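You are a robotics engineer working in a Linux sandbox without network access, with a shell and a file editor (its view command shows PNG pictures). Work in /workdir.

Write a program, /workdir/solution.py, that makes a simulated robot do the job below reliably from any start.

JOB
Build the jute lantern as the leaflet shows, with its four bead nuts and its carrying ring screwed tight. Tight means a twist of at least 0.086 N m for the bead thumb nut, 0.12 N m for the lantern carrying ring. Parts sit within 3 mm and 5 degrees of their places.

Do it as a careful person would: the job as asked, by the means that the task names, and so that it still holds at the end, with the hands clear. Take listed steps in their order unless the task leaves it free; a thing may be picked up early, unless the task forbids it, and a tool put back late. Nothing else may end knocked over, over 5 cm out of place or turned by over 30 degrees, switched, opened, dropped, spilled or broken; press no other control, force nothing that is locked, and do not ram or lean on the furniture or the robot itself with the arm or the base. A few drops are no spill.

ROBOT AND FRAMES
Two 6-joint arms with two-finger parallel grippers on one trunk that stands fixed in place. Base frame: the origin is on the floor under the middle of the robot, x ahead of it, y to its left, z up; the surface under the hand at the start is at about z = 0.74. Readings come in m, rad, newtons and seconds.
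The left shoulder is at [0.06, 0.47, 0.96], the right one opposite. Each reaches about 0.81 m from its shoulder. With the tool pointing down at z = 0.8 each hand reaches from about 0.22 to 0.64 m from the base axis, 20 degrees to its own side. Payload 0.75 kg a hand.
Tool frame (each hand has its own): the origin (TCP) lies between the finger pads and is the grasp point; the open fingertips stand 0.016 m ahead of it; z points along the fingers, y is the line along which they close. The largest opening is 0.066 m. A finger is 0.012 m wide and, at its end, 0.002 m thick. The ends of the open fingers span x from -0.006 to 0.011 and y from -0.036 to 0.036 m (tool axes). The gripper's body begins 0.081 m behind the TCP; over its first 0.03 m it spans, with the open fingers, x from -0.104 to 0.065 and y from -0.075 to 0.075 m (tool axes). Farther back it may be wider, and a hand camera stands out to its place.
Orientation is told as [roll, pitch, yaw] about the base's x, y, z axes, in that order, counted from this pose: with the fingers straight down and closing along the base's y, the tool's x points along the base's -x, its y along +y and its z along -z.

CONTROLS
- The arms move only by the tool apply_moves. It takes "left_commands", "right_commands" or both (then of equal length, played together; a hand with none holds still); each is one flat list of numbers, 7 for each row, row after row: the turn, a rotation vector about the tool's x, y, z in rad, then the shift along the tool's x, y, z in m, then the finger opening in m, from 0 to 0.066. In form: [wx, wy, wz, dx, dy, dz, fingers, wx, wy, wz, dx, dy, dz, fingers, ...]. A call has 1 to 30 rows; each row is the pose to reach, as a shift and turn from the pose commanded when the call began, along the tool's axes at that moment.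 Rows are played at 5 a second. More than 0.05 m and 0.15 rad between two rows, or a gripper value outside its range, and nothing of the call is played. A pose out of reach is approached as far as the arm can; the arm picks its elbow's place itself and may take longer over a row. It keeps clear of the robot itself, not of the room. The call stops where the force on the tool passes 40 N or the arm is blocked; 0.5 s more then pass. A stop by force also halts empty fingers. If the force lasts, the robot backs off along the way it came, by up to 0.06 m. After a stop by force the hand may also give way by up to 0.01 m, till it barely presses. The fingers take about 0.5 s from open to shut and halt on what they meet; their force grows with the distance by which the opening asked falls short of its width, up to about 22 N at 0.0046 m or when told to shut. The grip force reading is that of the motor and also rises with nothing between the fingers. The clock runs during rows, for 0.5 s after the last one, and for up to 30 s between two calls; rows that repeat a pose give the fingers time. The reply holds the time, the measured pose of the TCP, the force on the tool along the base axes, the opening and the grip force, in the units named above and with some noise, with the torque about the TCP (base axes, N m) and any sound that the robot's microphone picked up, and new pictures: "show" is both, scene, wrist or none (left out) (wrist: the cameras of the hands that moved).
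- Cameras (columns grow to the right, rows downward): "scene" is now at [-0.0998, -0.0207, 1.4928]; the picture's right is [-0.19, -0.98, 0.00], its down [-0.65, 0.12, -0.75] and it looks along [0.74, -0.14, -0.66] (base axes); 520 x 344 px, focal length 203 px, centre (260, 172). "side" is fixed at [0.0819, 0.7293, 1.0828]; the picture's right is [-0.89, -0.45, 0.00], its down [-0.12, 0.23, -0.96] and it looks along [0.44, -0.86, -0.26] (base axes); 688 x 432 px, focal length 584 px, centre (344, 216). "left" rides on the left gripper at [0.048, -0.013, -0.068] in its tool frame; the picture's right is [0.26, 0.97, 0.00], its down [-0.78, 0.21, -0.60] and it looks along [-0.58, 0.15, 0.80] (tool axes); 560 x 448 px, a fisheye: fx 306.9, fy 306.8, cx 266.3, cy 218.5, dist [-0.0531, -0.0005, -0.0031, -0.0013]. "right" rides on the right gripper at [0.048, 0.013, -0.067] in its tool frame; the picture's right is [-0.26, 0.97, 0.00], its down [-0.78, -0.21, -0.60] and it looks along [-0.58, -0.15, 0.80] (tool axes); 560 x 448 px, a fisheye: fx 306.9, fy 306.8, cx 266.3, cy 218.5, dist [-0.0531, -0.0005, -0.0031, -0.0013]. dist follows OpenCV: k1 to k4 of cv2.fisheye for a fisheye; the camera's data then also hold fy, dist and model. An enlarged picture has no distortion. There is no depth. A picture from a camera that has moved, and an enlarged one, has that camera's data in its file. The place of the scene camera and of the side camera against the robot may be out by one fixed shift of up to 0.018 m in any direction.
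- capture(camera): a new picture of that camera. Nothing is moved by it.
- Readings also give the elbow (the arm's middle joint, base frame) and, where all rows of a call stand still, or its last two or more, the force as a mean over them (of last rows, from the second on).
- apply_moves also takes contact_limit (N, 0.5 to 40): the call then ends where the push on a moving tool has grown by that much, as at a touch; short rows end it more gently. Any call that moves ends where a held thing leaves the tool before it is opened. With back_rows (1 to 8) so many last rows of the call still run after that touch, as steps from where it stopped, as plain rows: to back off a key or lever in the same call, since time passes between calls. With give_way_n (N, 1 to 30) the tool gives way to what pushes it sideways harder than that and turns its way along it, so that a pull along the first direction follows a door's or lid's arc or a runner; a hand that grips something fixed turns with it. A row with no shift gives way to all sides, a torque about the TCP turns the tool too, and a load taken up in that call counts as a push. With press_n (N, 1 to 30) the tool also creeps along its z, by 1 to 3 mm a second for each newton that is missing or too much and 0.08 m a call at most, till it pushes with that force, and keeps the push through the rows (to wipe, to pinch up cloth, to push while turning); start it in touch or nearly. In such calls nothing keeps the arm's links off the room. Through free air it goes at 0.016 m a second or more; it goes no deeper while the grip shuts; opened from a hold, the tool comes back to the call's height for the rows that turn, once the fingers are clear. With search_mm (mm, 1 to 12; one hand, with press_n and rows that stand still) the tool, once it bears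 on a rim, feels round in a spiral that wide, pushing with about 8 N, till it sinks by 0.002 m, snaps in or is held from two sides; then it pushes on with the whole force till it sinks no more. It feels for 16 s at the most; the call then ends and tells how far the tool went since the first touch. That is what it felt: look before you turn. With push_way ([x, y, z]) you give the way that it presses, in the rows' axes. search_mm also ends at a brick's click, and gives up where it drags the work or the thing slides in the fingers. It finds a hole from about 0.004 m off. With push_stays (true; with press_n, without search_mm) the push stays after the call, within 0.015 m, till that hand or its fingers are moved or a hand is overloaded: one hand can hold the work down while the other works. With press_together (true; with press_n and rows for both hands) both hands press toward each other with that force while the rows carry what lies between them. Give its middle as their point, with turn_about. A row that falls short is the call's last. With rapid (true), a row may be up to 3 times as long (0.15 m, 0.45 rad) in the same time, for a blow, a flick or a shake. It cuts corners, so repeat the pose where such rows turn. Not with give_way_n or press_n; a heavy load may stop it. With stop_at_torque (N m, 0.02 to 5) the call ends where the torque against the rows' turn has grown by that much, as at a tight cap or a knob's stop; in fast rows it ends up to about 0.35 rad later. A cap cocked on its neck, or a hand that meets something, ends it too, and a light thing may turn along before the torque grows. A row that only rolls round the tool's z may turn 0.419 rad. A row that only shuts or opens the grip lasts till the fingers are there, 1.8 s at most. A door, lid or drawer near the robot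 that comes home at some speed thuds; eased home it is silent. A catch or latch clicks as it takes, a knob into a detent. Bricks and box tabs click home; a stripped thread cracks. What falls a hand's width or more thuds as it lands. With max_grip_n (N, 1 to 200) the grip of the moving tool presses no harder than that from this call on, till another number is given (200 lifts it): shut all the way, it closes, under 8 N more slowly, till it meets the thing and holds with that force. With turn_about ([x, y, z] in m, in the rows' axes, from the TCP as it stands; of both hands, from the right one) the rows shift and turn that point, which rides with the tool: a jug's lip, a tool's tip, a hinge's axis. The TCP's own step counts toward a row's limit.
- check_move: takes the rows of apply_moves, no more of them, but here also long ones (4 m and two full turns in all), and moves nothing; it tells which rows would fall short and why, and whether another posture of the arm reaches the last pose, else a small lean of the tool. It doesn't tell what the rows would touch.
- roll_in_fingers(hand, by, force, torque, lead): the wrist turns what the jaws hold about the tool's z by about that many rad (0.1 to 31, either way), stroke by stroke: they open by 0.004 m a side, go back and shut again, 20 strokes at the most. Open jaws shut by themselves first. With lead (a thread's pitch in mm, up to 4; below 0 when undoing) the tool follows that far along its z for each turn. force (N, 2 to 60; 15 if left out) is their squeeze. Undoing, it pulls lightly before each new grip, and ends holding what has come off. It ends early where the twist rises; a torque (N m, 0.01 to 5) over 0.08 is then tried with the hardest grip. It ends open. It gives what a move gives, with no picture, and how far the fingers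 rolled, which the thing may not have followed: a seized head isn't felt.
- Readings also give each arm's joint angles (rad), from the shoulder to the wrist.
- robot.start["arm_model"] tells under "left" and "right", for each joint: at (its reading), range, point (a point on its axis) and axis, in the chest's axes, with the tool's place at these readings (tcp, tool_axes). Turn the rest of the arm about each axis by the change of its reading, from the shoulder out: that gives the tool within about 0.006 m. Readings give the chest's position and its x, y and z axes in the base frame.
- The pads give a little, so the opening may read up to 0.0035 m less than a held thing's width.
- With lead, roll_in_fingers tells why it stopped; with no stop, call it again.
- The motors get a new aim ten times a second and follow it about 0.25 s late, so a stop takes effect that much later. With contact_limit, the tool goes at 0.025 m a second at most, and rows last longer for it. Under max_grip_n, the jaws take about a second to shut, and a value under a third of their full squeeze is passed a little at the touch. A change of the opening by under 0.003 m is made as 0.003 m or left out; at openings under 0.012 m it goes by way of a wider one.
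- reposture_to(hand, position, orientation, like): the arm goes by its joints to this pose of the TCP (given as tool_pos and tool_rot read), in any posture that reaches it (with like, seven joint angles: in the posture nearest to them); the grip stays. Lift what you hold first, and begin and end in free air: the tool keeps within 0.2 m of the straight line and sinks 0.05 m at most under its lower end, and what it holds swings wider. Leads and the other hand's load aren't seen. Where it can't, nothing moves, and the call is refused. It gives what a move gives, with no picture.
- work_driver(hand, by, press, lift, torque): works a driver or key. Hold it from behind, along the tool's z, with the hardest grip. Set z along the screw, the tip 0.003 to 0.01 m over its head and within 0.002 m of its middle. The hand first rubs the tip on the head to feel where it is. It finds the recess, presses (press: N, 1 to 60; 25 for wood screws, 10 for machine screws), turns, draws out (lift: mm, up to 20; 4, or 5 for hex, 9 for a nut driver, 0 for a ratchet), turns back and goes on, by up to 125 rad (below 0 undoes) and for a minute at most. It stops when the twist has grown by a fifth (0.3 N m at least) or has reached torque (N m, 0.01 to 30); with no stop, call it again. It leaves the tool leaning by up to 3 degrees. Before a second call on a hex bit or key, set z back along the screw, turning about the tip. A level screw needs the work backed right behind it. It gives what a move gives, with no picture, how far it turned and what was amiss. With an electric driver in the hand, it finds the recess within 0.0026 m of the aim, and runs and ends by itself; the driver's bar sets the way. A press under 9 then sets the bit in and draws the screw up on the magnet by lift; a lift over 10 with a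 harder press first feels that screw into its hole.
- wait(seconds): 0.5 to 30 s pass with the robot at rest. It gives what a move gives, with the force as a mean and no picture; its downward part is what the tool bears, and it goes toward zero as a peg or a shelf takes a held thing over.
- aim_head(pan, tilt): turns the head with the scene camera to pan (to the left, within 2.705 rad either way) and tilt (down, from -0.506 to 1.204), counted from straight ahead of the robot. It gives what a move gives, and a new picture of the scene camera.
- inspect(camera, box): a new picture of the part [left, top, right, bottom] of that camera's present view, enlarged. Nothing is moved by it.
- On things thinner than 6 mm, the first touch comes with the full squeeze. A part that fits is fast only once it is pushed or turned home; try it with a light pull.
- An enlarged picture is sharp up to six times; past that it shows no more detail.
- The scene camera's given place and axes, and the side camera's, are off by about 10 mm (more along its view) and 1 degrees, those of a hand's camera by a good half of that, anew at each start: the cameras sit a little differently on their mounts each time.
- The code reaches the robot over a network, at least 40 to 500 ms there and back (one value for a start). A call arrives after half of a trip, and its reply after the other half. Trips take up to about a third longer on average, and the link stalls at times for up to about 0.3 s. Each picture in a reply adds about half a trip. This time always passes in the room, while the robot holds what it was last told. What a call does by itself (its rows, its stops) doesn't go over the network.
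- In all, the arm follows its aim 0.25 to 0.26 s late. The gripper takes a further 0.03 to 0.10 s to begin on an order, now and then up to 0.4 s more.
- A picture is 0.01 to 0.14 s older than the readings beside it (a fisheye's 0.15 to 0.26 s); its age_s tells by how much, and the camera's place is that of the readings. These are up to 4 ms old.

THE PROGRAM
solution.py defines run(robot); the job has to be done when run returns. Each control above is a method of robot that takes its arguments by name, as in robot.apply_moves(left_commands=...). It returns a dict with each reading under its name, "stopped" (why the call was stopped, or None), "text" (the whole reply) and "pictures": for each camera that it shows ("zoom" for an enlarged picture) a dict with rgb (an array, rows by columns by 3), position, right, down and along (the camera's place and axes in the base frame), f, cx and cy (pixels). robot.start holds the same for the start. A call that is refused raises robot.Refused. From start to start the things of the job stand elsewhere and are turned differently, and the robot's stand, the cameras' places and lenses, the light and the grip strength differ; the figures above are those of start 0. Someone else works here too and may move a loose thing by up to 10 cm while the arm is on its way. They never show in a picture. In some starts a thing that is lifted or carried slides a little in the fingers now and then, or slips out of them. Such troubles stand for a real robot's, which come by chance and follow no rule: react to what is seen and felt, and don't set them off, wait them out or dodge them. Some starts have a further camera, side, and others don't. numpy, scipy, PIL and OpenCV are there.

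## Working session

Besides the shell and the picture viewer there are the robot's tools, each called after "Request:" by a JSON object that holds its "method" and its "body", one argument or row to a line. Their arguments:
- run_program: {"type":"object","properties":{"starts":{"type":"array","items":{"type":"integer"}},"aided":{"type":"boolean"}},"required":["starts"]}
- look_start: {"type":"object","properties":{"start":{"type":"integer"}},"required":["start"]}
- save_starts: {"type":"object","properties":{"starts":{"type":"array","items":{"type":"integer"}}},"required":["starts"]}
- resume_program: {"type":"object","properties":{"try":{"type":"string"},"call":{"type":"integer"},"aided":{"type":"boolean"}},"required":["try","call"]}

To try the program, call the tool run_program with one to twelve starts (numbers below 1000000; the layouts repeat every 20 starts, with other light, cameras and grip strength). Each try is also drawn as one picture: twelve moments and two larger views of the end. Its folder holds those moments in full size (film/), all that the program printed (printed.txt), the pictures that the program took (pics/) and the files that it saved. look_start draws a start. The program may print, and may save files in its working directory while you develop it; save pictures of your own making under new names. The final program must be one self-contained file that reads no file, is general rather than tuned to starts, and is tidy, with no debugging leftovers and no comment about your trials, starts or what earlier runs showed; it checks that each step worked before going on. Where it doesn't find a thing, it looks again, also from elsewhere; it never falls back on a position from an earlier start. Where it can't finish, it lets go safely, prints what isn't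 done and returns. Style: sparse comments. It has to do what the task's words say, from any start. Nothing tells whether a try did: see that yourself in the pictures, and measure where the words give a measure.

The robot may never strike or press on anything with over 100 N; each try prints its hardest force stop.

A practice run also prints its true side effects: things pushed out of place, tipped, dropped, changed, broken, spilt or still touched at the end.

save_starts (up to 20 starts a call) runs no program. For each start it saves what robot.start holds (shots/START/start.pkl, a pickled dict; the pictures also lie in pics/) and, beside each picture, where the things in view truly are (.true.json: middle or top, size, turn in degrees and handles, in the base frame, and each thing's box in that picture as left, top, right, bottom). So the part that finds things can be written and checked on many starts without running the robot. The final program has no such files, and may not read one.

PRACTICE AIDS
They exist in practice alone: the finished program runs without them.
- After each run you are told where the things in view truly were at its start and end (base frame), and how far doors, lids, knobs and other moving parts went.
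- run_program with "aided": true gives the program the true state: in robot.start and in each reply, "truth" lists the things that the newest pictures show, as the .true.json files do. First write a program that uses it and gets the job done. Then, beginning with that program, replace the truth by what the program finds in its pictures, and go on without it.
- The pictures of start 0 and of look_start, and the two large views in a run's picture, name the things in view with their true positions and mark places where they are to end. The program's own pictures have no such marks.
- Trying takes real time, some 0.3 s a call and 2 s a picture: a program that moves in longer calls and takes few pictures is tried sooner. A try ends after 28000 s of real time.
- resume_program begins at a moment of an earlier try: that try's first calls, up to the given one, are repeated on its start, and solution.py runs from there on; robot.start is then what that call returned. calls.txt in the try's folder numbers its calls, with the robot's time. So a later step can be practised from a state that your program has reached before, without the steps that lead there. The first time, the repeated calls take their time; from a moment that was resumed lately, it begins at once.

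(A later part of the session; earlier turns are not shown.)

```bash
cd /workdir && cat src/d_arm.py src/e_cell.py
```

```text
# ---------------------------------------------------------------- the arms

SHOULDER, UPPER_ARM, FOREARM, TOOL = vec(0.06, -0.47, 0.96), vec(0.0597, 0, 0.3), 0.3, 0.1997
JOINT_LOW, JOINT_HIGH = vec(-2.6, -1.6, 0.42, -2.9, 0.15, -2.95), vec(2.6, 1.18, 2.9, 2.9, 2.12, 2.95)
LEVERS = vec(0.75, 0.75, 0.5, 0.25, 0.25, 0.2)
TOOL_DOWN = np.diag([-1.0, 1.0, -1.0])
OPEN = 0.066
# Spread of the joints' zero points, of the arm's footing and of the tool's seat, which the cameras then measure.
ARM_DOUBT = np.r_[vec(1, 1, 1, 2.5, 2.5, 2.5, 0.8, 0.8, 1.5) * DEG, [15 * MM] * 3, [0.5 * DEG] * 3, [1.2 * MM] * 3]


def pointing(heading, tilt, lean=0.0):
    """Tool axes with the fingers tilted from straight down toward the heading and closing across it."""
    return rot_z(heading) @ rot_x(lean) @ rot_y(np.pi - tilt)


def links(side, q):
    """Frames of the upper arm, the forearm and the tool in the robot's frame."""
    q = np.moveaxis(q, -1, 0)
    upper = frame(rot_z(side * q[0]) @ rot_y(q[1]), SHOULDER * [1, side, 1])
    fore = upper @ frame(rot_y(q[2]) @ rot_z(side * q[3]), UPPER_ARM)
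    R = rot_y(q[4]) @ rot_z(side * q[5])
    return upper, fore, fore @ frame(R, UP * FOREARM + R[..., 2] * TOOL)


def joints_at(side, T):
    x, y, z = np.moveaxis(T[..., :3, 3] - TOOL * T[..., :3, 2] - SHOULDER * [1, side, 1], -1, 0)
    upper, crook, heading = norm(UPPER_ARM), np.arctan2(UPPER_ARM[0], UPPER_ARM[2]), np.arctan2(y, x)
    bend = np.arccos(np.clip((x * x + y * y + z * z - upper ** 2 - FOREARM ** 2) / (2 * upper * FOREARM), -1, 1))
    rise = np.arctan2(np.hypot(x, y), z) - np.arctan2(FOREARM * np.sin(bend), upper + FOREARM * np.cos(bend))
    M = rot_y(-rise - bend) @ rot_z(-heading) @ T[..., :3, :3]
    return np.stack([side * heading, rise - crook, bend + crook, side * np.arctan2(M[..., 1, 2], M[..., 0, 2]),
                     np.arccos(np.clip(M[..., 2, 2], -1, 1)), side * np.arctan2(M[..., 2, 1], -M[..., 2, 0])], -1)


def leeway(q):
    """How far the joints are from their nearest limit; below zero where the pose is out of reach."""
    return np.minimum(q - JOINT_LOW, JOINT_HIGH - q).min(-1)


def resampled(path, step):
    """The joint path in rows no longer than step (metres at the hand)."""
    lengths = np.r_[0, np.cumsum(norm(np.diff(path, axis=0) * LEVERS, axis=1))]
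    marks = np.linspace(0, lengths[-1], int(lengths[-1] / step) + 2)
    return np.stack([np.interp(marks, lengths, column) for column in np.transpose(path)], 1)


class Eye:
    def __init__(self, robot, name):
        self.robot, self.name, self.lens = robot, name, Lens(robot.start['pictures'][name])

    def whole(self, camera):
        return View(self.robot.capture(camera=self.name)['pictures'][self.name], camera)

    def close_up(self, camera, point, radius):
        """An enlarged view round the point, if the camera has it in sight."""
        local, size = carry(inv(camera.T), point[None]), self.lens.size
        middle = self.lens.project(local)
        half = np.maximum(size / size.min() * radius * self.lens.f / norm(local), size / 12)
        if local[0, 2] < 0 or not self.lens.shows(middle)[0] or half[0] > 0.3 * size[0]:
            return []
        middle = np.clip(middle[0], half, size - half)
        reply = self.robot.inspect(camera=self.name, box=np.r_[middle - half, middle + half].tolist())
        return [View(reply['pictures']['zoom'], camera)]


class Head(Eye):
    def __init__(self, robot):
        super().__init__(robot, 'scene')
        self.pose = None

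    def camera(self):
        return Body(self.name, self.pose.T, cov=self.pose.cov + spread(0.005, 0.005, 0.05, 0.05))

    def saw(self, camera):
        self.pose = camera


class Arm(Eye):
    def __init__(self, robot, name):
        super().__init__(robot, name)
        self.side = 1 if name == 'right' else -1
        self.footing, self.lag = frame(), np.zeros((3, 6))
        self.start_afresh()
        self.held, self.grip, self.hold, self.gap = None, None, None, OPEN
        self.read(robot.start)
        self.command = self.q
        self.given_mount = inv(links(self.side, self.q)[2]) @ given_pose(robot.start['pictures'][name])
        self.mount = Body(name, self.given_mount, cov=spread(0.7, 0.7, 4.5, 6))
        self.spheres = hand_spheres(self.side)
        self.shapes = [make_finger(1), make_finger(-1), make_blocks(palm_boxes(self.side)),
                       make_blocks([((-30, -30, -25), (30, 30, 300))]), make_blocks([((-30, -35, 0), (85, 35, 330))])]

    def start_afresh(self):
        self.errors, self.doubt, self.sights = np.zeros(18), np.diag(ARM_DOUBT ** 2), []
        self.calibrate()

    def read(self, reply):
        R = Rotation.from_euler('xyz', reply[self.name + '_tool_rot']).as_matrix() @ TOOL_DOWN
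        self.q = joints_at(self.side, frame(R, reply[self.name + '_tool_pos']))
        self.opening, self.moment = reply[self.name + '_finger_gap'], vec(*reply[self.name + '_moment'])
        if self.held:
            self.held.T = self.hand() @ self.grip

    def frames(self, q):
        upper, fore, tool = links(self.side, q + self.errors[:6])
        return self.base @ upper, self.base @ fore, self.base @ tool @ self.seat

    def hand(self, q=None):
        return self.frames(self.q if q is None else q)[2]

    def solve(self, T):
        return joints_at(self.side, inv(self.base) @ T @ inv(self.seat)) - self.errors[:6]

    def bodies(self, q=None, gap=None):
        upper, fore, hand = self.frames(self.q if q is None else q)
        half = (self.opening if gap is None else gap) / 2
        poses = [hand @ at(0, half, 0), hand @ at(0, -half, 0), hand, fore, upper]
        return [Body(self.name, T, shape) for T, shape in zip(poses, self.shapes)]

    def hull(self, q, gap, load=None):
        """Spheres that cover the forearm, the hand and its load at each of these joint angles."""
        _, fore, hand = self.frames(q)
        rows = self.spheres if load is None else np.r_[self.spheres, np.insert(load, 4, 0, 1)]
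        points = carry(hand, rows[:, :3]) + (hand[:, :3, 1] * np.reshape(gap, (-1, 1)))[:, None] * rows[:, 4:]
        points = np.concatenate([points, carry(fore, np.outer(np.linspace(0, FOREARM, 9), UP))], 1)
        return np.concatenate([points, np.broadcast_to(np.r_[rows[:, 3], [0.045] * 9][:, None], (*points.shape[:2], 1))], 2)

    def load(self):
        if self.held:
            return np.c_[carry(self.grip, self.held.shape.spheres[:, :3]), self.held.shape.spheres[:, 3]]

    def take(self, part):
        self.held, self.grip = part, inv(self.hand()) @ part.T

    def camera_at(self, errors, q):
        base, seat = nudged(frame(), errors[6:12]) @ self.footing, nudged(frame(), errors[12:])
        return base @ links(self.side, q + errors[:6])[2] @ seat @ self.mount.T

    def sensitivity(self, q):
        now = self.camera_at(self.errors, q)
        return now, np.stack([twist_between(now, self.camera_at(self.errors + step, q)) for step in np.eye(18) * 1e-5], -1) / 1e-5

    def camera(self):
        T, J = self.sensitivity(self.q)
        return Body(self.name, T, cov=J @ self.doubt @ J.T + spread(0.12, 0.12, 0.6, 0.6))

    def saw(self, camera):
        self.sights.append((self.q, camera.T, camera.cov))
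        self.calibrate()

    def calibrate(self):
        """Fits the arm's errors to where its camera was seen to be, trusting recent and nearby sights most."""
        if self.sights:
            q, seen, cov = (np.array(column) for column in zip(*self.sights[-60:]))
            remote = np.minimum(norm((q - q[-1]) * LEVERS, axis=1) / 0.1 + 0.15 * np.arange(len(q))[::-1], 1)
            weights = np.linalg.inv(2 * cov + spread(0.1, 0.1, 0.5, 0.5) * (0.01 + remote ** 2)[:, None, None])
            for _ in range(4):
                now, J = self.sensitivity(q)
                miss = twist_between(now, seen)
                W = weights / (1 + np.einsum('ni,nij,nj->n', miss, weights, miss) / 200)[:, None, None]
                self.doubt = np.linalg.inv(np.einsum('nia,nij,njb->ab', J, W, J) + np.diag(ARM_DOUBT ** -2))
                self.errors = self.errors + self.doubt @ (np.einsum('nia,nij,nj->a', J, W, miss) - self.errors / ARM_DOUBT ** 2)
        self.base, self.seat = nudged(frame(), self.errors[6:12]) @ self.footing, nudged(frame(), self.errors[12:])

    def trail(self, q, way):
        """By how much friction and weight keep each joint off its command when it moves this way (-1, 0 or 1)."""
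        weight = 2.35e-3 * (6.8 * np.sin(q[1] + 0.2) + 4.05 * np.sin(q[1] + q[2]) + 0.3)
        middle = vec(-0.7e-3, 6.5e-3 + weight, 7e-3, 0, 1.5e-3, 0)
        half = vec(2.7e-3, 3.5e-3 + abs(weight), 7e-3, 3e-3, 4.5e-3, 3e-3)
        low, high = middle - half + self.lag[1], middle + half + self.lag[-1]
        return (low + high) / 2 - way * (high - low) / 2

    def send(self, commands, gap, **options):
        poses = links(self.side, np.r_[[self.command], commands])[2]
        steps = twist_between(poses[:-1], poses[1:])
        counts = np.maximum(norm(steps[:, :3], axis=1) / 0.145, norm(steps[:, 3:], axis=1) / 0.048).astype(int) + 1
        commands = np.concatenate([np.linspace(a, b, n + 1)[1:] for a, b, n in zip([self.command, *commands], commands, counts)])
        gaps = np.repeat(gap + 0 * counts, counts)
        for row in range(0, len(commands), 30):
            some, gap = commands[row:row + 30], gaps[row:row + 30]
            poses = inv(links(self.side, self.command)[2]) @ links(self.side, some)[2]
            rows = np.c_[turn_vector(poses[:, :3, :3]), poses[:, :3, 3], gap]
            reply = self.robot.apply_moves(**{self.name + '_commands': rows.ravel().tolist()}, **options)
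            self.command, self.gap = some[-1], gap[-1]
            self.read(reply)
            if reply['stopped']:
                if 'now the measured' in reply['stopped']:
                    self.command = self.q
                raise Stopped(f'the {self.name} arm was {reply["stopped"]}')

    def play(self, path, free=True, rest=0, gap=None, **options):
        """Runs through the joint path, commanding each joint ahead by what its friction holds it back."""
        steps = np.diff(np.r_[[self.q], path], axis=0)
        moving = np.abs(steps).sum(0) > vec(0.3, 0.3, 0.5, 1.5, 1.2, 1.5) * 1e-3
        ways = np.sign(steps) * moving
        commands = [q - self.trail(q, way) for q, way in zip(path, ways)]
        gap = self.gap if gap is None else np.pad(gap, (1, rest), 'edge')
        self.send(np.array([self.q - self.trail(self.q, 0.7 * ways[0])] + commands + commands[-1:] * rest), gap, **options)
        if free:
            for j, way in enumerate(ways[-1].astype(int)):
                if way and np.all(ways[-3:, j] == way):
                    miss = np.clip(self.q[j] - path[-1][j], -6e-3, 6e-3)
                    self.lag[way, j] = np.clip(self.lag[way, j] + 0.3 * miss, -0.015, 0.015)

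    def slide(self, goal, step=0.012, free=True, rest=0, partly=False):
        """Moves the hand along a straight line; with partly, as far as the arm can."""
        start = self.hand()
        twist = twist_between(start, goal)
        count = int(max(norm(twist[3:]), 0.15 * norm(twist[:3])) / step) + 1
        path = self.solve(between(start, goal, np.arange(1, count + 1) / count))
        fine = np.minimum.accumulate((leeway(path) > -0.09) & (np.abs(np.diff(np.r_[[self.q], path], axis=0)).max(1) < 0.8))
        if not (fine[-1] or partly):
            raise Trouble(f'the {self.name} arm does not reach that far')
        if fine[0]:
            self.play(path[fine], free, rest)

    def set_gap(self, gap, rest=0, **options):
        self.send(np.array([self.command] * (1 + rest)), float(np.clip(gap, 0, OPEN)), **options)

    def sync(self, q):
        """Goes there by the joints, which also makes the commanded pose known."""
        T = links(self.side, q)[2]
        reply = self.robot.reposture_to(hand=self.name, position=T[:3, 3].tolist(), like=np.insert(q, 2, 0).tolist(),
                                        orientation=Rotation.from_matrix(T[:3, :3] @ TOOL_DOWN).as_euler('xyz').tolist())
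        self.command = q
        self.read(reply)

# ---------------------------------------------------------------- the workplace: routes and looks

HOME = vec(0.1, -0.6, 1.95, 0, 1.6, 0)


def grid(*axes):
    return [a.ravel() for a in np.meshgrid(*axes, indexing='ij')]


def found_share(result):
    return sum(share * count for share, count in result) / max(sum(count for _, count in result), 1)


class Cell:
    """Everything is kept in the kit's frame, whose origin lies on the mat under the middle of the lantern's base."""

    def __init__(self, robot):
        self.robot, self.head = robot, Head(robot)
        self.arms = [Arm(robot, 'right'), Arm(robot, 'left')]
        self.shapes = {name: make(DIM) for name, make in MAKERS.items()}
        self.bench = Body('bench', frame(), self.shapes['bench'])
        self.base = Body('base', frame(), self.shapes['base'], spread(0.01, 0.2, 0.3, 0.02))
        self.landmarks, self.parts, self.built = [self.bench, self.base], [], self.base.riders
        self.leaflet = Body('leaflet', at(0.16, 0, 0), make_leaflet())
        self.trunk = Body('trunk', frame(), make_blocks([((-300, -620, 0), (185, 620, 845)), ((-200, -120, 0), (20, 120, 1600))]))

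    def stand_at(self, T):
        """Sets where the robot's own frame lies, as far as the head camera tells."""
        self.trunk.T = T
        for arm in self.arms:
            arm.footing = T
            arm.calibrate()

    def other(self, arm):
        return self.arms[1 - self.arms.index(arm)]

    def things(self):
        return self.landmarks + self.parts + [self.leaflet] + self.arms[0].bodies() + self.arms[1].bodies()

    def obstacles(self, arm, skip=(), with_other=True):
        things = [thing for thing in self.landmarks + self.parts if thing not in skip and thing is not arm.held]
        return things + [self.leaflet, self.trunk] + (self.other(arm).bodies() if with_other else [])

    def route(self, arm, goal, gap, wide):
        """A joint path that keeps clear of all things, timed by how much room it has; None if there is none."""
        def away(q):
            return norm((q[:, None] - ends) * LEVERS, axis=2)

        def room(q):
            widest = gaps + (gaps.max() - gaps) * np.clip(away(q) / 0.03 - 1, 0, 1)
            return clearance(arm.hull(q, widest.min(1), load), things, 0.045)

        def spare(q):
            return room(q) - np.minimum(tight - 0.3 * np.abs(tight) - MM + 7 * wide * away(q), wide).min(1)

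        ends, gaps = np.array([arm.q, goal]), np.maximum(vec(arm.gap, gap), arm.opening if arm.held else 0)
        load, things = arm.load(), self.obstacles(arm)
        tight, random = room(ends), np.random.default_rng(1)
        nodes = [ends, [HOME]]
        for q, T in zip(ends, arm.hand(ends)):
            back, up = grid([0, 0.04, 0.09, 0.15], [0, 0.03, 0.07, 0.13, 0.2])
            nodes.append(arm.solve(shifted(T, np.outer(up, UP) - np.outer(back, T[:3, 2])))[1:])
            lift, fold = grid([0.07, 0.15, 0.3], [0, 0.2, 0.5])
            nodes.append(q + np.outer(lift, [0, -1, 0, 0, 0.7, 0]) + np.outer(fold, [0, -0.7, 1, 0, -0.3, 0]))
        nodes = np.concatenate(nodes)
        pairs, mix = nodes[random.integers(len(nodes), size=(2, 50))], random.random((50, 6))
        nodes = np.r_[nodes, pairs[0] * mix + pairs[1] * (1 - mix) + random.normal(size=(50, 6)) * 0.1]
        nodes = np.r_[ends, nodes[2:][leeway(nodes[2:]) > 0]]
        nodes = nodes[np.r_[True, True, spare(nodes[2:]) > 0]]
        cost, checked = norm((nodes[:, None] - nodes) * LEVERS, axis=2) + 0.03, set()
        while len(checked) < 500:
            far, before = dijkstra(cost, indices=0, return_predecessors=True)
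            if not np.isfinite(far[1]):
                break
            way = [1]
            while way[0]:
                way.insert(0, before[way[0]])
            for edge in zip(way, way[1:]):
                if edge not in checked:
                    checked.add(edge)
                    if spare(resampled(nodes[list(edge)], 0.015)).min() < 0:
                        cost[edge] = cost[edge[::-1]] = np.inf
                        cost[edge, :] += 0.004
                        break
            else:
                path = resampled(nodes[way], 0.01)
                left = np.linspace(0.01 * len(path), 0, len(path))
                pace = np.clip(np.minimum(0.9 * room(path), 0.012 + 0.5 * left), 0.008, 0.04)
                times = np.r_[0, np.cumsum(norm(np.diff(path, axis=0) * LEVERS, axis=1) / pace[1:])]
                marks = np.linspace(0, times[-1], int(times[-1]) + 2)[1:]
                return np.stack([np.interp(marks, times, column) for column in path.T], 1)

    def travel(self, arm, goal, gap=None, rest=3):
        """Goes there by a free way, and changes the opening once the fingers are in the clear."""
        gap = arm.gap if gap is None else gap
        for wide in (0.022, 0.011, 0.005):
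            path = self.route(arm, goal, gap, wide)
            if path is not None:
                gone = norm((path - arm.q) * LEVERS, axis=1)
                return arm.play(path, rest=rest, gap=np.where(np.maximum.accumulate(gone) < min(0.06, gone[-1] / 2), arm.gap, gap))
        raise Trouble(f'the {arm.name} arm finds no free way')

    def park(self, arm):
        if np.abs(arm.q - HOME).max() > 0.1:
            self.travel(arm, HOME, rest=0)

    def in_sight(self, eye, points, things):
        """The share of the points that nothing hides from there."""
        distance = norm(points - eye, axis=1)
        return np.mean(cast(eye, unit(points - eye), things)[0] > distance)

    def viewpoint(self, arm, target, radius, wish, skip=(), near=0.14):
        """Joint angles from which the hand's camera sees the target; wish rates heading, elevation and distance."""
        heading, rise, far = grid(np.arange(-180, 180, 15) * DEG, vec(12, 22, 34, 47, 60, 72) * DEG, near + vec(0, 0.05, 0.11, 0.18, 0.27, 0.38))
        R = pointing(heading, np.pi / 2 - rise - 0.9)
        eyes = target - far[:, None] * np.c_[np.cos(heading) * np.cos(rise), np.sin(heading) * np.cos(rise), -np.sin(rise)]
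        q = arm.solve(frame(R, eyes - R @ arm.mount.p))
        cost = wish(heading, rise, far) + 0.5 * norm((q - arm.q) * LEVERS, axis=1) + np.where(leeway(q) > 0.03, 0, np.inf)
        best = np.argsort(cost)[:min(np.isfinite(cost).sum(), 120)]
        if len(best):
            best = best[clearance(arm.hull(q[best], arm.opening, arm.load()), self.obstacles(arm), 0.04) > 0.03][:40]
        points = target + radius * np.r_[circle(8), [UP]]
        things = self.obstacles(arm, skip)
        cost = [cost[k] + 2 * (1 - self.in_sight(eyes[k], points, things)) for k in best]
        return q[best[np.argmin(cost)]] if len(best) else None

    def lock_on(self, view):
        """Finds a camera's pose from a rough guess, trying other guesses until the picture agrees."""
        camera, random, trials = view.camera, np.random.default_rng(2), []
        guess, cov = camera.T, camera.cov
        for n in range(14):
            camera.T, camera.cov = nudged(guess, random.multivariate_normal(np.zeros(6), cov) * (n > 0)), 2 * cov
            result = fit([view], self.things(), [camera], self.landmarks + self.parts, starts=64, rounds=6)
            trials.append((found_share(result.values()), camera.T, camera.cov))
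            if trials[-1][0] > 0.55:
                break
        share, T, sure = max(trials, key=first)
        note('LOCK', camera.name, len(trials), share)
        camera.T, camera.cov = (T, 9 * sure + spread(0.15, 0.15, 0.8, 0.8)) if share > 0.42 else (guess, cov)
        return share > 0.42

    def look(self, eyes, subjects=(), spots=(), starts=12):
        """Measures the cameras' and the subjects' poses; returns how much of each subject's outline was found."""
        things, views, cameras, locked = self.things(), [], [eye.camera() for eye in eyes], True
        for eye, camera in zip(eyes, cameras):
            if eye is not self.head:
                views.append(eye.whole(camera))
                if np.trace(camera.cov[3:, 3:]) > (4 * MM) ** 2:
                    locked &= self.lock_on(views[-1])
            for point, radius in spots:
                views += eye.close_up(camera, point, radius)
        self.base.cov = self.base.cov + spread(0.005, 0.02, 0.04, 0.01)
        known = self.landmarks + [part for part in self.built if part not in subjects]
        result = fit(views, things, [*cameras, self.base, *subjects], [*known, *subjects], starts=starts)
        self.views, self.quality = views, found_share([result[thing] for thing in known]) * locked
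        if self.quality > 0.3:
            for eye, camera in zip(eyes, cameras):
                eye.saw(camera)
        for arm in self.arms:
            if arm.held in subjects:
                arm.take(arm.held)
        return [result[subject] for subject in subjects]

    def jostled(self):
        """The base has some play in its cradle, and may have used it; it lies flat unless it is clearly tipped."""
        if lean_of(self.base.T) < 1.2 * DEG:
            move = at(*self.base.p[:2], 0, yaw_of(self.base.T)) @ inv(self.base.T)
            for body in [self.base, *self.built]:
                body.T = move @ body.T
        self.base.cov = spread(0.02, 0.5, 0.7, 0.04)

    def find_base(self):
        self.base.cov = spread(1.5, 1.5, 2.5, 1.5)
        self.look([self.head], spots=[(0.06 * UP, 0.12)], starts=48)
        self.jostled()

    def find_mount(self, arm):
        """Places the hand's camera against the fingers that it sees."""
        fingers = [Body('finger', at(0, way * arm.opening / 2, 0), shape) for way, shape in zip((1, -1), arm.shapes)]
        trial = Body(arm.name, arm.mount.T, cov=arm.mount.cov)
        result = fit([arm.whole(trial)], fingers, [trial], starts=64, rounds=6)
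        if found_share(result.values()) > 0.6:
            arm.mount.T, arm.mount.cov = trial.T, 4 * trial.cov + spread(0.1, 0.1, 0.2, 0.2)
            arm.calibrate()
        return found_share(result.values())
```

```bash
cd /workdir && cat src/g_grips.py src/i_find.py
```

```text
# ---------------------------------------------------------------- grips, and the choice among them

TIP = vec(3.9, 0, 16) * MM


def spins(count):
    return frame(rot_z(np.arange(count) * 2 * np.pi / count))


class Grips:
    """A table of ways to hold a part: the hand's pose T in the part's frame, the width held, the way out and a cost."""

    def __init__(self, **columns):
        vars(self).update(columns)

    def __getitem__(self, rows):
        return Grips(**{name: column[rows] for name, column in vars(self).items()})

    def __add__(self, more):
        return Grips(**{name: np.concatenate([column, getattr(more, name)]) for name, column in vars(self).items()})

    def gap(self, share=1.0):
        return np.minimum(self.width + share * self.spare, OPEN)


def grips_on(shape, R, point, past, width, cost, spare=14, upward=False):
    """The fingertips go past the point by so many mm, open wider than the part by spare, and leave backward or upward."""
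    each = np.ones(len(R))
    tip = (point + R[:, :, 2] * np.reshape(past, (-1, 1))) * MM
    away = np.outer(each, UP) if upward else -R[:, :, 2]
    inside = np.where(away > 0, shape.corners.max(0) - tip, tip - shape.corners.min(0)) + 5 * MM * np.abs(R[:, :, 0])
    back = (inside / np.maximum(np.abs(away), 1e-6)).min(1) + 0.02
    grips = Grips(T=frame(R, tip - R @ TIP), out=(away[:, None] @ R)[:, 0] * back[:, None],
                  width=width * each * MM, spare=spare * each * MM, cost=cost * each)
    hand = hand_spheres(1)
    points = carry(grips.T, hand[:, :3]) + (R[:, :, 1] * grips.gap(0.5)[:, None])[:, None] * hand[:, 4:]
    return grips[clearance(np.insert(points, 3, hand[:, 3], 2), [Body('part', frame(), shape)], MM) > 0]


def tilts(limit, step=7):
    return np.arange(-(limit // step), limit // step + 1) * step * DEG


def make_grips(shapes):
    grips = {}

    def add(name, *row, **options):
        more = grips_on(shapes[name.split()[-1]], *row, **options)
        grips[name] = grips[name] + more if name in grips else more

    tilt, lean = grid(tilts(70, 5), tilts(10, 5))
    add('socket', pointing(0, tilt, lean), np.outer(12 + 2 * (np.abs(tilt) > 0.9), UP), 2, 50, 0.4 * tilt ** 2 + 12 * lean ** 2, spare=12)
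    tilt, way = grid(tilts(66, 3), [-1, 1])
    add('socket', pointing(0, tilt), np.outer(way, [0, 23, 0]) + [0, 0, 12], 2, 6, 1.5 + 0.4 * tilt ** 2, spare=9, upward=True)
    tilt, lean, height = grid(tilts(84, 6), tilts(10, 5), [22, 33])
    add('candle', pointing(0, tilt, lean), np.outer(height, UP), 1, 38, 0.4 * tilt ** 2 + 12 * lean ** 2, spare=12)
    heading, tilt, height, past = grid(np.arange(8) * 45 * DEG, tilts(77), [40, 55, 70, 85, 95], [8, 3])
    corner = np.abs(np.sin(2 * heading))
    add('post', pointing(heading, tilt), np.outer(height, UP), past, 20 + 8.3 * corner,
        0.4 * tilt ** 2 + 1.5 * corner + ((height - 75) / 60) ** 2 + 0.4 * (past < 8))
    tilt, along, height = grid(tilts(84), [-30, -18, 0, 18, 30], [78, 90])
    add('panel', pointing(np.pi / 2, tilt), np.c_[0 * along, along, height], 5, 5, 0.4 * tilt ** 2 + (along / 45) ** 2, spare=11)
    tilt, way, height = grid(vec(49, 63, 77, 91) * DEG, [-1, 1], [45, 62])
    add('panel', pointing(np.pi / 2, way * tilt), np.c_[0 * way, -30 * way, height], 5, 5, 0.6 + 0.4 * tilt ** 2, spare=11)
    tilt, way, along = grid(tilts(63), [-1, 1], [-14, 0, 14])
    add('plate', pointing(0, tilt), np.c_[along, way * 46.75, 0 * way + 3], 1, 30.3, 0.4 * tilt ** 2 + (along / 20) ** 2, upward=True)
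    heading, tilt = grid(np.arange(0, 90, 10) * DEG, tilts(70))
    add('roof', pointing(heading, tilt), (0, 0, 62), 2, 22, 0.4 * tilt ** 2, spare=20)
    tilt = tilts(77)
    add('nut', pointing(0, tilt), (0, 0, 0), 3.5, 20.5, 0.4 * tilt ** 2)
    add('nut', pointing(0, tilt), (0, 0, 0), 1.0, 20.5, 1 + 0.4 * tilt ** 2, spare=9)
    tilt, loop = tilts(112), 2 * (DIM['ring'] + DIM['ring_t'])
    add('ring', pointing(np.pi / 2, tilt), (0, 0, DIM['ring_z']), 2.5, loop, 0.2 * tilt ** 2)
    tilt = tilt[np.abs(tilt) > 1.1]
    add('ring', pointing(np.pi / 2, tilt), (0, 0, 6.5), 3, 2 * DIM['hub'], 0.3 + 0.2 * tilt ** 2)
    tilt = tilts(70, 10)
    add('turn nut', pointing(0, tilt), (0, 0, 0.5), 3.5, 20.5, 0.5 * tilt ** 2, spare=9)
    add('turn ring', pointing(np.pi / 2, tilt), (0, 0, DIM['ring_z']), 4, loop, 0.5 * tilt ** 2, spare=18)
    return grips


# The turns that leave a part as it is; some may also be taken up the other way round.
TURNS = dict(socket=spins(60), candle=spins(48), post=spins(1), panel=spins(2), plate=spins(4), roof=spins(4), nut=spins(24),
             ring=spins(2))
FLIPS = dict(post=frame(turn(np.pi * unit(vec(1, 1, 0))), UP * DIM['post_h'] * MM), nut=frame(rot_x(np.pi)))


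class Stage:
    """The cost of each grip on a part at each of its poses, for one arm; room for the hand is checked on demand."""

    def __init__(self, arm, grips, poses, rise, things, spare=1.0, lax=False):
        self.arm, self.grips, self.poses, self.things, self.gap = arm, grips, poses, things, grips.gap(spare)
        self.least = -(4 if lax else 2) * MM
        T = poses[:, None] @ grips.T
        back = (T[..., :3, :3] @ grips.out[..., None])[..., 0]
        self.q = np.stack([arm.solve(shifted(T, step)) for step in (0, back, back / 2, UP * rise, UP * rise / 3)])
        free = np.maximum(leeway(self.q).min(0), -1)
        fine = (free > -0.05 * lax) & (np.abs(self.q - self.q[0]).max((0, 3)) < 1.2)
        self.cost = np.where(fine, 0.5 * np.exp(-free / 0.12) + 0.03 * self.q[0, ..., 3] ** 2, np.inf)
        self.checked = ~fine

    def check(self, bound, count):
        """Checks the entries with the lowest bound on the whole plan's cost."""
        bound = np.where(self.checked, np.inf, bound)
        k, j = np.unravel_index(np.argsort(bound, axis=None)[:min(np.isfinite(bound).sum(), count)], bound.shape)
        room = np.full(len(k), 0.012)
        for n, q in enumerate(self.q):
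            live = room > self.least
            if live.any():
                gap = self.gap[j[live]] if n < 3 else self.grips.width[j[live]]
                room[live] = np.minimum(room[live], clearance(self.arm.hull(q[k[live], j[live]], gap), self.things, 0.012))
        self.cost[k, j] += np.where(room > self.least, 3 * np.exp(-np.maximum(room, self.least) / (2 * MM)), np.inf)
        self.checked[k, j] = True


def cheapest(*stages, limit=np.inf):
    """The cheapest grip that serves all the stages: its cost, its row and the part's pose at each stage."""
    for n in range(200):
        lows = [stage.cost.min(0) for stage in stages]
        total = stages[0].grips.cost + sum(lows)
        j = int(total.argmin())
        picks = [int(stage.cost[:, j].argmin()) for stage in stages]
        if not total[j] < limit:
            break
        if all(stage.checked[k, j] for stage, k in zip(stages, picks)):
            return total[j], j, [stage.poses[k] for stage, k in zip(stages, picks)]
        for stage, low in zip(stages, lows):
            stage.check(stage.cost + total - np.where(np.isfinite(low), low, 0), 100 + 20 * n)
    return np.inf, None, None

# ---------------------------------------------------------------- finding things

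class Finder(Worker):
    def __init__(self, robot):
        super().__init__(robot)
        self.surveys, self.overviews, self.last_seen = [], [], {}

    def find_kit(self):
        """Finds the teal mat in the head camera and measures the base on it."""
        for pan in (0, 0.5, -0.5, 1.0, -1.0):
            picture = self.robot.aim_head(pan=pan, tilt=0.86)['pictures']['scene']
            kit = mat_pose(picture)
            if kit is None:
                continue
            middle = kit[:3, 3] - picture['position']
            picture = self.robot.aim_head(pan=float(np.arctan2(middle[1], middle[0])), tilt=0.86)['pictures']['scene']
            if self.settle_on(picture, mat_pose(picture)):
                return
        raise Trouble('the mat with the kit is nowhere in sight')

    def settle_on(self, picture, kit):
        if kit is None:
            return False
        self.stand_at(inv(kit))
        camera = Body('scene', inv(kit) @ given_pose(picture), cov=spread(0.6, 0.6, 9, 9))
        self.lock_on(View(picture, camera))
        self.head.saw(camera)
        self.look([self.head], spots=[(vec(0, y, 0.03), 0.13) for y in (-0.28, 0, 0.28)])
        self.stand_at(self.head.pose.T @ inv(given_pose(picture)))
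        return self.quality > 0.4

    def overview(self):
        self.look([self.head], spots=[(vec(-0.06, y, 0.02), 0.23) for y in (-0.24, 0.24)])
        return self.views

    def find_leaflet(self, views):
        """Finds the leaflet's white lower edge on the table behind the mat."""
        best = 0.5
        for yaw in np.arange(-16, 17) * DEG:
            points = np.c_[tuple(grid(np.arange(0.13, 0.27, 0.003), np.arange(-0.35, 0.35, 0.005), [-9 * MM]))] @ rot_z(yaw).T
            white = 0
            for view in views:
                tone = tones(view.sample(points))
                white = np.maximum(white, (tone[:, 0] > -0.6) & (np.abs(tone[:, 1:]).max(1) < 0.15))
            white = white.reshape(-1, 140).astype(np.float32)
            edge = cv2.blur(white[3:] * (1 - white[:-3]), (85, 1), borderType=cv2.BORDER_CONSTANT)
            if edge.max() > best:
                best, self.leaflet.T = edge.max(), at(*points[140 * 3 + edge.argmax(), :2], 0, yaw)

    def loose(self, kind=None):
        held = [arm.held for arm in self.arms]
        return [part for part in self.parts if part not in self.built + held and kind in (None, part.name)]

    def missing(self):
        return [kind for kind, count in KIT.items() if sum(part.name == kind for part in self.parts) < count]

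    def survey(self, eye, views):
        """Forgets the loose parts that the views show gone or show better, and takes in the missing ones that they show."""
        self.surveys = [Survey(view, self.bench, self.things()[1:]) for view in views]
        for part in self.loose():
            others = [thing for thing in self.things()[1:] if thing is not part]
            shown, filled = max(survey.match(part, survey.open(others))[2:] for survey in self.surveys)
            if shown > 0.5 and (filled < 0.5 or part.shown < min(shown - 0.1, 0.7)):
                note('GONE', part.name, part.p / MM, shown, filled)
                self.forget(part)
        for kind in self.missing():
            while kind in self.missing() and self.discover(kind, eye):
                pass

    def scan(self):
        for arm in self.arms:
            self.park(arm)
        self.survey(self.head, self.overview())
        self.overviews = self.surveys

    def forget(self, part):
        self.parts.remove(part)
        self.last_seen[part.name] = part.p

    def discover(self, kind, eye):
        shape, things = self.shapes[kind], self.things()[1:]
        spots = [([(survey.match(Body(kind, T, shape), survey.open(things))[0], T)], survey)
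                 for holder in HOLDERS.get(kind, []) for T in [at(*vec(*holder) * MM)] for survey in self.surveys]
        if max([poses[0][0] for poses, _ in spots], default=0) < 0.45:
            spots += [(poses, survey) for survey in self.surveys for poses in survey.search(kind, shape, things)]
        least = 0.45 if kind == 'ring' else 0.36
        for poses, survey in sorted(spots, key=lambda spot: -max(map(first, spot[0])))[:3]:
            trials = [Body(kind, T, shape) for rating, T in poses if rating > max(least, 0.7 * max(map(first, poses)))]
            if not trials:
                break
            views = eye.close_up(survey.view.camera, *self.spot(trials[0])) or [survey.view]
            share, part = max([(self.study(trial, views, 3), trial) for trial in trials], key=first)
            rating, _, part.shown, _ = survey.match(part, survey.open(things))
            note('FOUND', kind, share, rating, part.shown, pose_text(part.T))
            if share > 0.45 and rating > least:
                if kind == 'panel':
                    part.label = 'rosette' if self.redness(part, views[0]) > 0.1 else 'lattice'
                self.parts.append(part)
                return True
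        return False

    def peer(self, point, radius, skip=()):
        """Surveys the surroundings of the point from above with a hand's camera; returns each camera's closest view."""
        for arm in sorted(self.arms, key=lambda arm: norm(arm.frames(HOME)[0][:3, 3] - point)):
            self.park(self.other(arm))
            q = self.viewpoint(arm, point, radius, lambda heading, rise, far: 2 * (rise - 1.15) ** 2 + 3 * far, skip, near=0.19)
            if q is not None:
                self.travel(arm, q, OPEN)
                self.look([arm, self.head], spots=[(point, 1.6 * radius)])
                self.survey(arm, self.views[:1])
                return list({view.camera: view for view in self.views}.values())
        return []

    def hunt(self, wanted):
        """Looks into what the head camera cannot see, until wanted() is true."""
        points = np.c_[tuple(grid(np.arange(-0.21, 0.22, 0.02), np.arange(-0.48, 0.49, 0.02), [0.01]))]
        unseen = clearance(np.c_[points, 0 * points[:, 0]][:, None], self.things()[1:], 0.02) > 0.01
        off_mat = norm(points - np.clip(points, (-0.19, -0.39, 0), (0.13, 0.39, 1)), axis=1)
        hope = np.exp(-off_mat / 0.04) + sum(2 * np.exp(-norm(points - p, axis=1) / 0.07) for p in self.last_seen.values())
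        nearby = np.exp(-np.sum((points[:, None] - points) ** 2, -1) / 0.04 ** 2)
        for _ in range(14):
            for survey in self.surveys:
                unseen &= ~survey.bare(points, self.things()[1:])
            if wanted() or not unseen.any():
                break
            k = np.argmax(nearby @ (unseen * hope) * unseen)
            unseen &= nearby[k] < 0.5
            note('HUNT', points[k] / MM, self.missing())
            self.peer(points[k], 0.03)

    def examine(self, part):
        """Finds the part anew from close by, and returns it as two cameras see it."""
        middle = carry(part.T, part.shape.middle)
        if part.name not in HOLDERS:
            part.shown = 0
        views = self.peer(middle, part.shape.radius, [part])
        for part in self.loose(part.name):
            if norm(carry(part.T, part.shape.middle) - middle) < max(part.shape.radius, 0.015):
                if views:
                    self.study(part, views, 3)
                note('EXAMINED', part.name, pose_text(part.T))
                return part
        raise Trouble(f'the {part.name} is not where it was')

    def study(self, part, views, doubt):
        """Tries the ways in which the part may be turned and keeps the one that the views bear out best."""
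        things, shape = [thing for thing in self.things() if thing is not part], part.shape
        middle, ray = carry(part.T, shape.middle), unit(part.p - views[0].camera.p)
        uneven = np.ptp(ground(1.4 * carry(part.T, shape.corners) - 0.4 * middle)) > 0 and (ground(middle) < 0 or part.name in ('ring', 'nut'))
        level = lean_of(part.T) < 0.1 and not uneven and part.name != 'nut'
        surveys = [Survey(view, self.bench, things[1:] + [part]) for view in views if part.name == 'ring']
        trials = []
        for aspect in ASPECTS.get(part.name, [EYE]):
            R = part.T[:3, :3] @ aspect
            rise = carry(resting(shape, R, middle) - resting(shape, part.T[:3, :3], middle), shape.middle)[2]
            trial = Body(part.name, frame(R, middle - R @ shape.middle + ray * rise / min(ray[2], -0.3)), shape)
            trial.cov = spread(1 if level else 12 if uneven or part.name == 'nut' else 3, 8, doubt, 0.7)
            trial.cov[3:, 3:] += np.outer(ray, ray) * ((7 if uneven else 0.5) * MM) ** 2
            share, _ = fit(views, things + [trial], [trial], [trial], starts=32, rounds=5, spacing=4)[trial]
            looks = [survey.match(trial, survey.open(things[1:]))[0] for survey in surveys] or [hollows_shown(view, trial, things) for view in views]
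            trials.append((share + 0.7 * np.mean(looks), share, trial))
        _, share, best = max(trials, key=first)
        part.T, part.cov = best.T, best.cov
        return share

    def redness(self, part, view):
        points = np.c_[tuple(grid([0], np.linspace(-20, 20, 15), np.linspace(30, 70, 15)))] * MM
        return np.mean(tones(view.sample(carry(part.T, points)))[:, 1] > 0.55)


def hollows_shown(view, part, things):
    """How well the dark spots on the part agree with its holes and grooves (a correlation)."""
    corners = view.project(carry(part.T, part.shape.corners))
    pixels = np.c_[tuple(grid(*np.linspace(corners.min(0), corners.max(0), 80).T))]
    _, owner, paint, rise = cast(view.camera.p, view.rays(pixels), [part] + things)
    own = (owner == 0) & view.lens.shows(pixels) & ((rise > 0.7) | (part.name != 'post'))
    hollow = np.isin(paint[own], [PAINT['hollow'], PAINT['bore']])
    if not 3 < hollow.sum() < len(hollow):
        return 0
    dark = -tones(cv2.remap(view.rgb, pixels[None, own].astype(np.float32), None, cv2.INTER_LINEAR))[0, :, 0]
    return np.corrcoef(hollow, np.maximum(dark, np.median(dark)))[0, 1]


def mat_pose(picture):
    """The kit's frame in the robot's, roughly, from the teal that the picture shows at the height of the table."""
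    view = View(picture, Body('scene', given_pose(picture)))
    tone = tones(view.level(1))
    teal = (tone[..., 1] < -0.17) & (tone[..., 2] < -0.03)
    points = view.on_level(np.argwhere(teal)[:, ::-1], 0.75)
    cells = ((points[:, :2] + 1) / 0.01).astype(int)
    near = np.all((cells >= 0) & (cells < 200), axis=1)
    plan = np.zeros((200, 200), np.uint8)
    plan[tuple(cells[near].T)] = 1
    _, labels = cv2.connectedComponents(cv2.dilate(cv2.morphologyEx(plan, cv2.MORPH_OPEN, np.ones((2, 2))), np.ones((7, 7))))
    labels = labels[tuple(cells[near].T)]
    if np.count_nonzero(labels) < 500:
        return None
    points = points[near][labels == np.bincount(labels[labels > 0]).argmax()]
    yaws = np.arange(-45, 45, 0.5) * DEG
    ends = np.percentile(points @ rot_z(yaws), [0.2, 99.8], axis=1)
    k = np.prod((ends[1] - ends[0])[:, :2], axis=1).argmin()
    return frame(rot_z(yaws[k])) @ at(*(ends[:, k].mean(0) - vec(DIM['mat_x0'] + DIM['mat_x1'], 0, 0) * MM / 2))
```

```bash
cd /workdir && grep -n "STEP\|CHECKPOINT" runs/017_start64/log.txt; awk '/STEP 15/,/STEP 16/' runs/017_start64/log.txt | cut -c1-230 | head -120; ls runs/017_start64 runs/017_start64/film
```

```text
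35:[71 105s] CHECKPOINT 0
36:[71 105s] STEP 2 post
70:[137 192s] CHECKPOINT 3
71:[137 192s] STEP 3 post
105:[203 304s] CHECKPOINT 4
106:[203 304s] STEP 4 post
144:[278 418s] CHECKPOINT 5
145:[278 418s] STEP 5 post
178:[345 529s] CHECKPOINT 6
179:[345 529s] STEP 10 plate
200:[386 615s] CHECKPOINT 11
201:[386 615s] STEP 15 roof
245:[448 707s] CHECKPOINT 16
246:[448 707s] STEP 16 ring
378:    log('STEP',n,place.kind); w.fit_in(place); checkpoint(w,str(n+1))
[386 615s] STEP 15 roof
[391 632s] look66 q=0.68 s[-0.   -0.   -0.   -0.01  0.07 -0.06] base [ 0.13 -0.19 -0.76] 0.1s
[394 640s] look67 q=0.74 r[-0.   -0.01 -0.01  0.25  0.07 -0.03] s[-0.   -0.01  0.   -0.07 -0.03 -0.1 ] base [ 0.09 -0.18 -0.75] 0.2s
[394 640s] GONE roof [  32.16 -164.57   -0.69] 0.89 1.00
[394 640s] FOUND roof 0.80 0.88 0.89 p[  31.14 -164.22    0.47] lean[ 0.24 -0.09] yaw10.3
[394 640s] EXAMINED roof p[  31.16 -164.19    0.4 ] lean[ 0.23 -0.14] yaw10.3
[394 640s] PLAN roof 0.03 pick right
[396 647s] look68 q=0.63 r[ 0.   -0.01 -0.    0.08 -0.01  0.08] base [ 0.09 -0.18 -0.73] 0.2s
[396 647s]     roof 0.85/304 p[  31.09 -164.32    0.11] lean[ 0.24 -0.03] yaw10.4 d [-0.11  0.01  0.1  -0.07 -0.14 -0.28]
[399 653s] grip roof 21.20 22.00 [ 0.02 -0.04 -0.02 -0.16  0.42 -0.03]
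[401 655s] look69 q=0.49 r[-0.    0.   -0.    0.03 -0.05  0.02] base [ 0.08 -0.21 -0.72] 0.3s
[401 655s]     roof 0.23/289 p[  30.5  -163.36   36.85] lean[-1.61  0.8 ] yaw11.7 d [-0.7  -2.04  1.02 -0.    0.39  0.28]
[401 655s] PLAN roof 0.02 insert right
[408 672s] look70 q=0.72 r[-0.01  0.    0.   -0.11 -0.3  -0.06] l[ 0.01 -0.03  0.02  0.05  0.04  0.1 ] s[-0.    0.    0.    0.01  0.02 -0.01] base [ 0.09 -0.22 -0.73] 0.7s
[408 672s]     roof 0.41/847 p[ -2.82  -3.33 139.03] lean[ 2.41 -0.65] yaw-0.7 d [ 0.79  2.21 -0.55 -1.6  -2.05  1.48]
[408 672s]     plate 0.71/324 p[  0.24  -1.59 118.37] lean[0.07 0.06] yaw89.7 d [-0.06  0.06 -0.14  0.24 -0.07  0.36]
[412 672s] look71 q=0.72 r[-0.   -0.    0.   -0.07 -0.2  -0.01] l[ 0.   -0.01  0.   -0.02  0.03  0.02] s[-0.   -0.    0.    0.03 -0.02  0.02] base [ 0.1  -0.21 -0.73] 0.8s
[412 672s]     roof 0.41/837 p[ -2.32  -3.66 138.64] lean[ 2.56 -0.97] yaw-1.0 d [ 0.31  0.16 -0.28  0.5  -0.33 -0.39]
[412 672s]     plate 0.69/332 p[  0.15  -1.51 118.43] lean[0.1  0.03] yaw89.9 d [ 0.03  0.03  0.23 -0.09  0.08  0.06]
[412 672s] insert roof h 20.21 due inf misses 0 [ 0.97  2.47 -0.88 -2.47 -2.15] [-0.13  0.15  0.  ]
[418 680s] look72 q=0.71 r[ 0.   -0.    0.   -0.07  0.06 -0.01] l[-0.   -0.01 -0.01 -0.14  0.   -0.  ] s[-0.   -0.    0.   -0.09 -0.03 -0.04] base [ 0.09 -0.14 -0.72] 0.5s
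[418 680s]     roof 0.42/826 p[  0.75  -2.07 123.71] lean[ 0.25 -0.55] yaw0.5 d [ 0.44  0.54  0.49 -0.24 -1.03  0.33]
[418 680s]     plate 0.64/266 p[  0.79  -1.42 118.44] lean[0.27 0.12] yaw89.9 d [-0.09  0.18  0.02  0.65  0.09  0.01]
[422 680s] look73 q=0.71 r[-0.    0.    0.   -0.07 -0.02 -0.03] l[-0.   -0.01 -0.01 -0.1  -0.    0.  ] s[-0.   -0.    0.   -0.02 -0.04 -0.  ] base [ 0.09 -0.1  -0.7 ] 0.6s
[422 680s]     roof 0.42/838 p[  1.55  -3.1  123.04] lean[ 0.24 -0.92] yaw-1.0 d [ 0.36  0.01 -1.55  0.81 -1.03 -0.67]
[422 680s]     plate 0.66/274 p[  1.    -1.37 118.31] lean[0.34 0.15] yaw89.9 d [-0.03  0.07 -0.02  0.2   0.05 -0.13]
[422 680s] insert roof h 4.73 due 6.00 misses 0 [ 1.06 -0.1  -0.96  0.56 -1.73] [ 0.21 -0.25  0.  ]
[427 687s] look74 q=0.71 r[-0.   -0.   -0.   -0.03 -0.02 -0.01] l[-0.   -0.01 -0.01 -0.07 -0.03 -0.01] s[ 0.    0.    0.   -0.01 -0.08  0.05] base [ 0.09 -0.04 -0.63] 0.5s
[427 687s]     roof 0.42/829 p[  1.27  -1.97 120.2 ] lean[ 0.97 -0.42] yaw0.2 d [ 0.43  0.79  0.37 -0.35  0.13 -0.61]
[427 687s]     plate 0.68/263 p[  1.21  -1.33 118.16] lean[0.4  0.27] yaw89.8 d [-0.13  0.05 -0.13  0.21  0.05 -0.15]
[431 687s] look75 q=0.71 r[-0.    0.   -0.    0.1  -0.02  0.05] l[ 0.   -0.   -0.   -0.03 -0.02  0.  ] s[ 0.   -0.    0.   -0.07 -0.09 -0.06] base [ 0.08  0.02 -0.57] 1.1s
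[431 687s]     roof 0.45/820 p[  5.49   4.53 119.64] lean[ 1.8  -1.81] yaw-5.7 d [ 1.24  0.95 -5.9   4.22  6.51 -0.56]
[431 687s]     plate 0.67/246 p[  1.28  -1.33 118.11] lean[0.39 0.3 ] yaw89.8 d [-0.03 -0.01 -0.02  0.07 -0.   -0.05]
[431 687s] insert roof h 1.59 due 1.30 misses 0 [ 2.01  1.48 -5.5   4.21  5.86] [ 0.17 -0.07 -0.04]
[437 696s] look76 q=0.71 r[-0.    0.   -0.    0.08 -0.05  0.02] l[ 0.   -0.01  0.    0.02 -0.02 -0.06] s[0.   0.   0.01 0.16 0.03 0.16] base [ 0.19 -0.05 -0.54] 0.8s
[437 696s]     roof 0.40/833 p[  1.09  -1.79 121.47] lean[4.21 2.64] yaw0.3 d [-1.35  3.3   0.11 -0.67 -0.15 -1.86]
[437 696s]     plate 0.66/260 p[  0.39  -1.67 117.98] lean[0.32 0.15] yaw89.8 d [ 0.13 -0.04  0.03 -0.83 -0.29 -0.11]
[441 696s] look77 q=0.71 r[-0.    0.01  0.   -0.05 -0.04  0.  ] l[ 0.   -0.    0.01  0.08 -0.02  0.01] s[0.   0.   0.   0.05 0.03 0.03] base [ 0.2  -0.04 -0.59] 1.1s
[441 696s]     roof 0.43/835 p[  3.94   1.86 118.43] lean[ 4.81 -0.05] yaw-0.4 d [ 2.65  0.58 -0.76  2.84  3.65 -3.04]
[441 696s]     plate 0.67/237 p[ -0.    -1.78 118.  ] lean[0.34 0.09] yaw89.9 d [ 0.07  0.02  0.12 -0.39 -0.12  0.01]
[441 696s] insert roof h 0.47 due 1.70 misses 1 [ 0.13  4.48 -0.27  3.94  3.64] [-0.11  0.01 -0.02]
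[448 707s] look78 q=0.70 r[ 0.02 -0.01  0.    0.14  0.29  0.03] l[ 0.    0.    0.01  0.06 -0.01 -0.02] s[ 0.    0.    0.    0.05  0.03 -0.01] base [ 0.05  0.09 -0.73] 0.5s
[448 707s]     roof 0.81/895 p[ -1.56  -2.84 119.52] lean[3.8  3.37] yaw0.4 d [-3.01 -1.28  0.78 -2.22 -2.    1.9 ]
[448 707s] PLACED roof 0.81 1.94 1.52 4.77
[448 707s] CHECKPOINT 16
[448 707s] STEP 16 ring
runs/017_start64:
calls.txt
ck_0_71_105.1.pkl
ck_11_386_614.6.pkl
ck_16_448_707.1.pkl
ck_3_137_192.1.pkl
ck_4_203_303.8.pkl
ck_5_278_418.5.pkl
ck_6_345_529.4.pkl
film
film.png
log.txt
looks
pics
printed.txt
servo.pkl
solution.py

runs/017_start64/film:
00_0s.png
01_44s.png
02_85s.png
03_148s.png
04_212s.png
05_339s.png
06_479s.png
07_699s.png
08_825s.png
09_1024s.png
10_1203s.png
11_1454s.png
```

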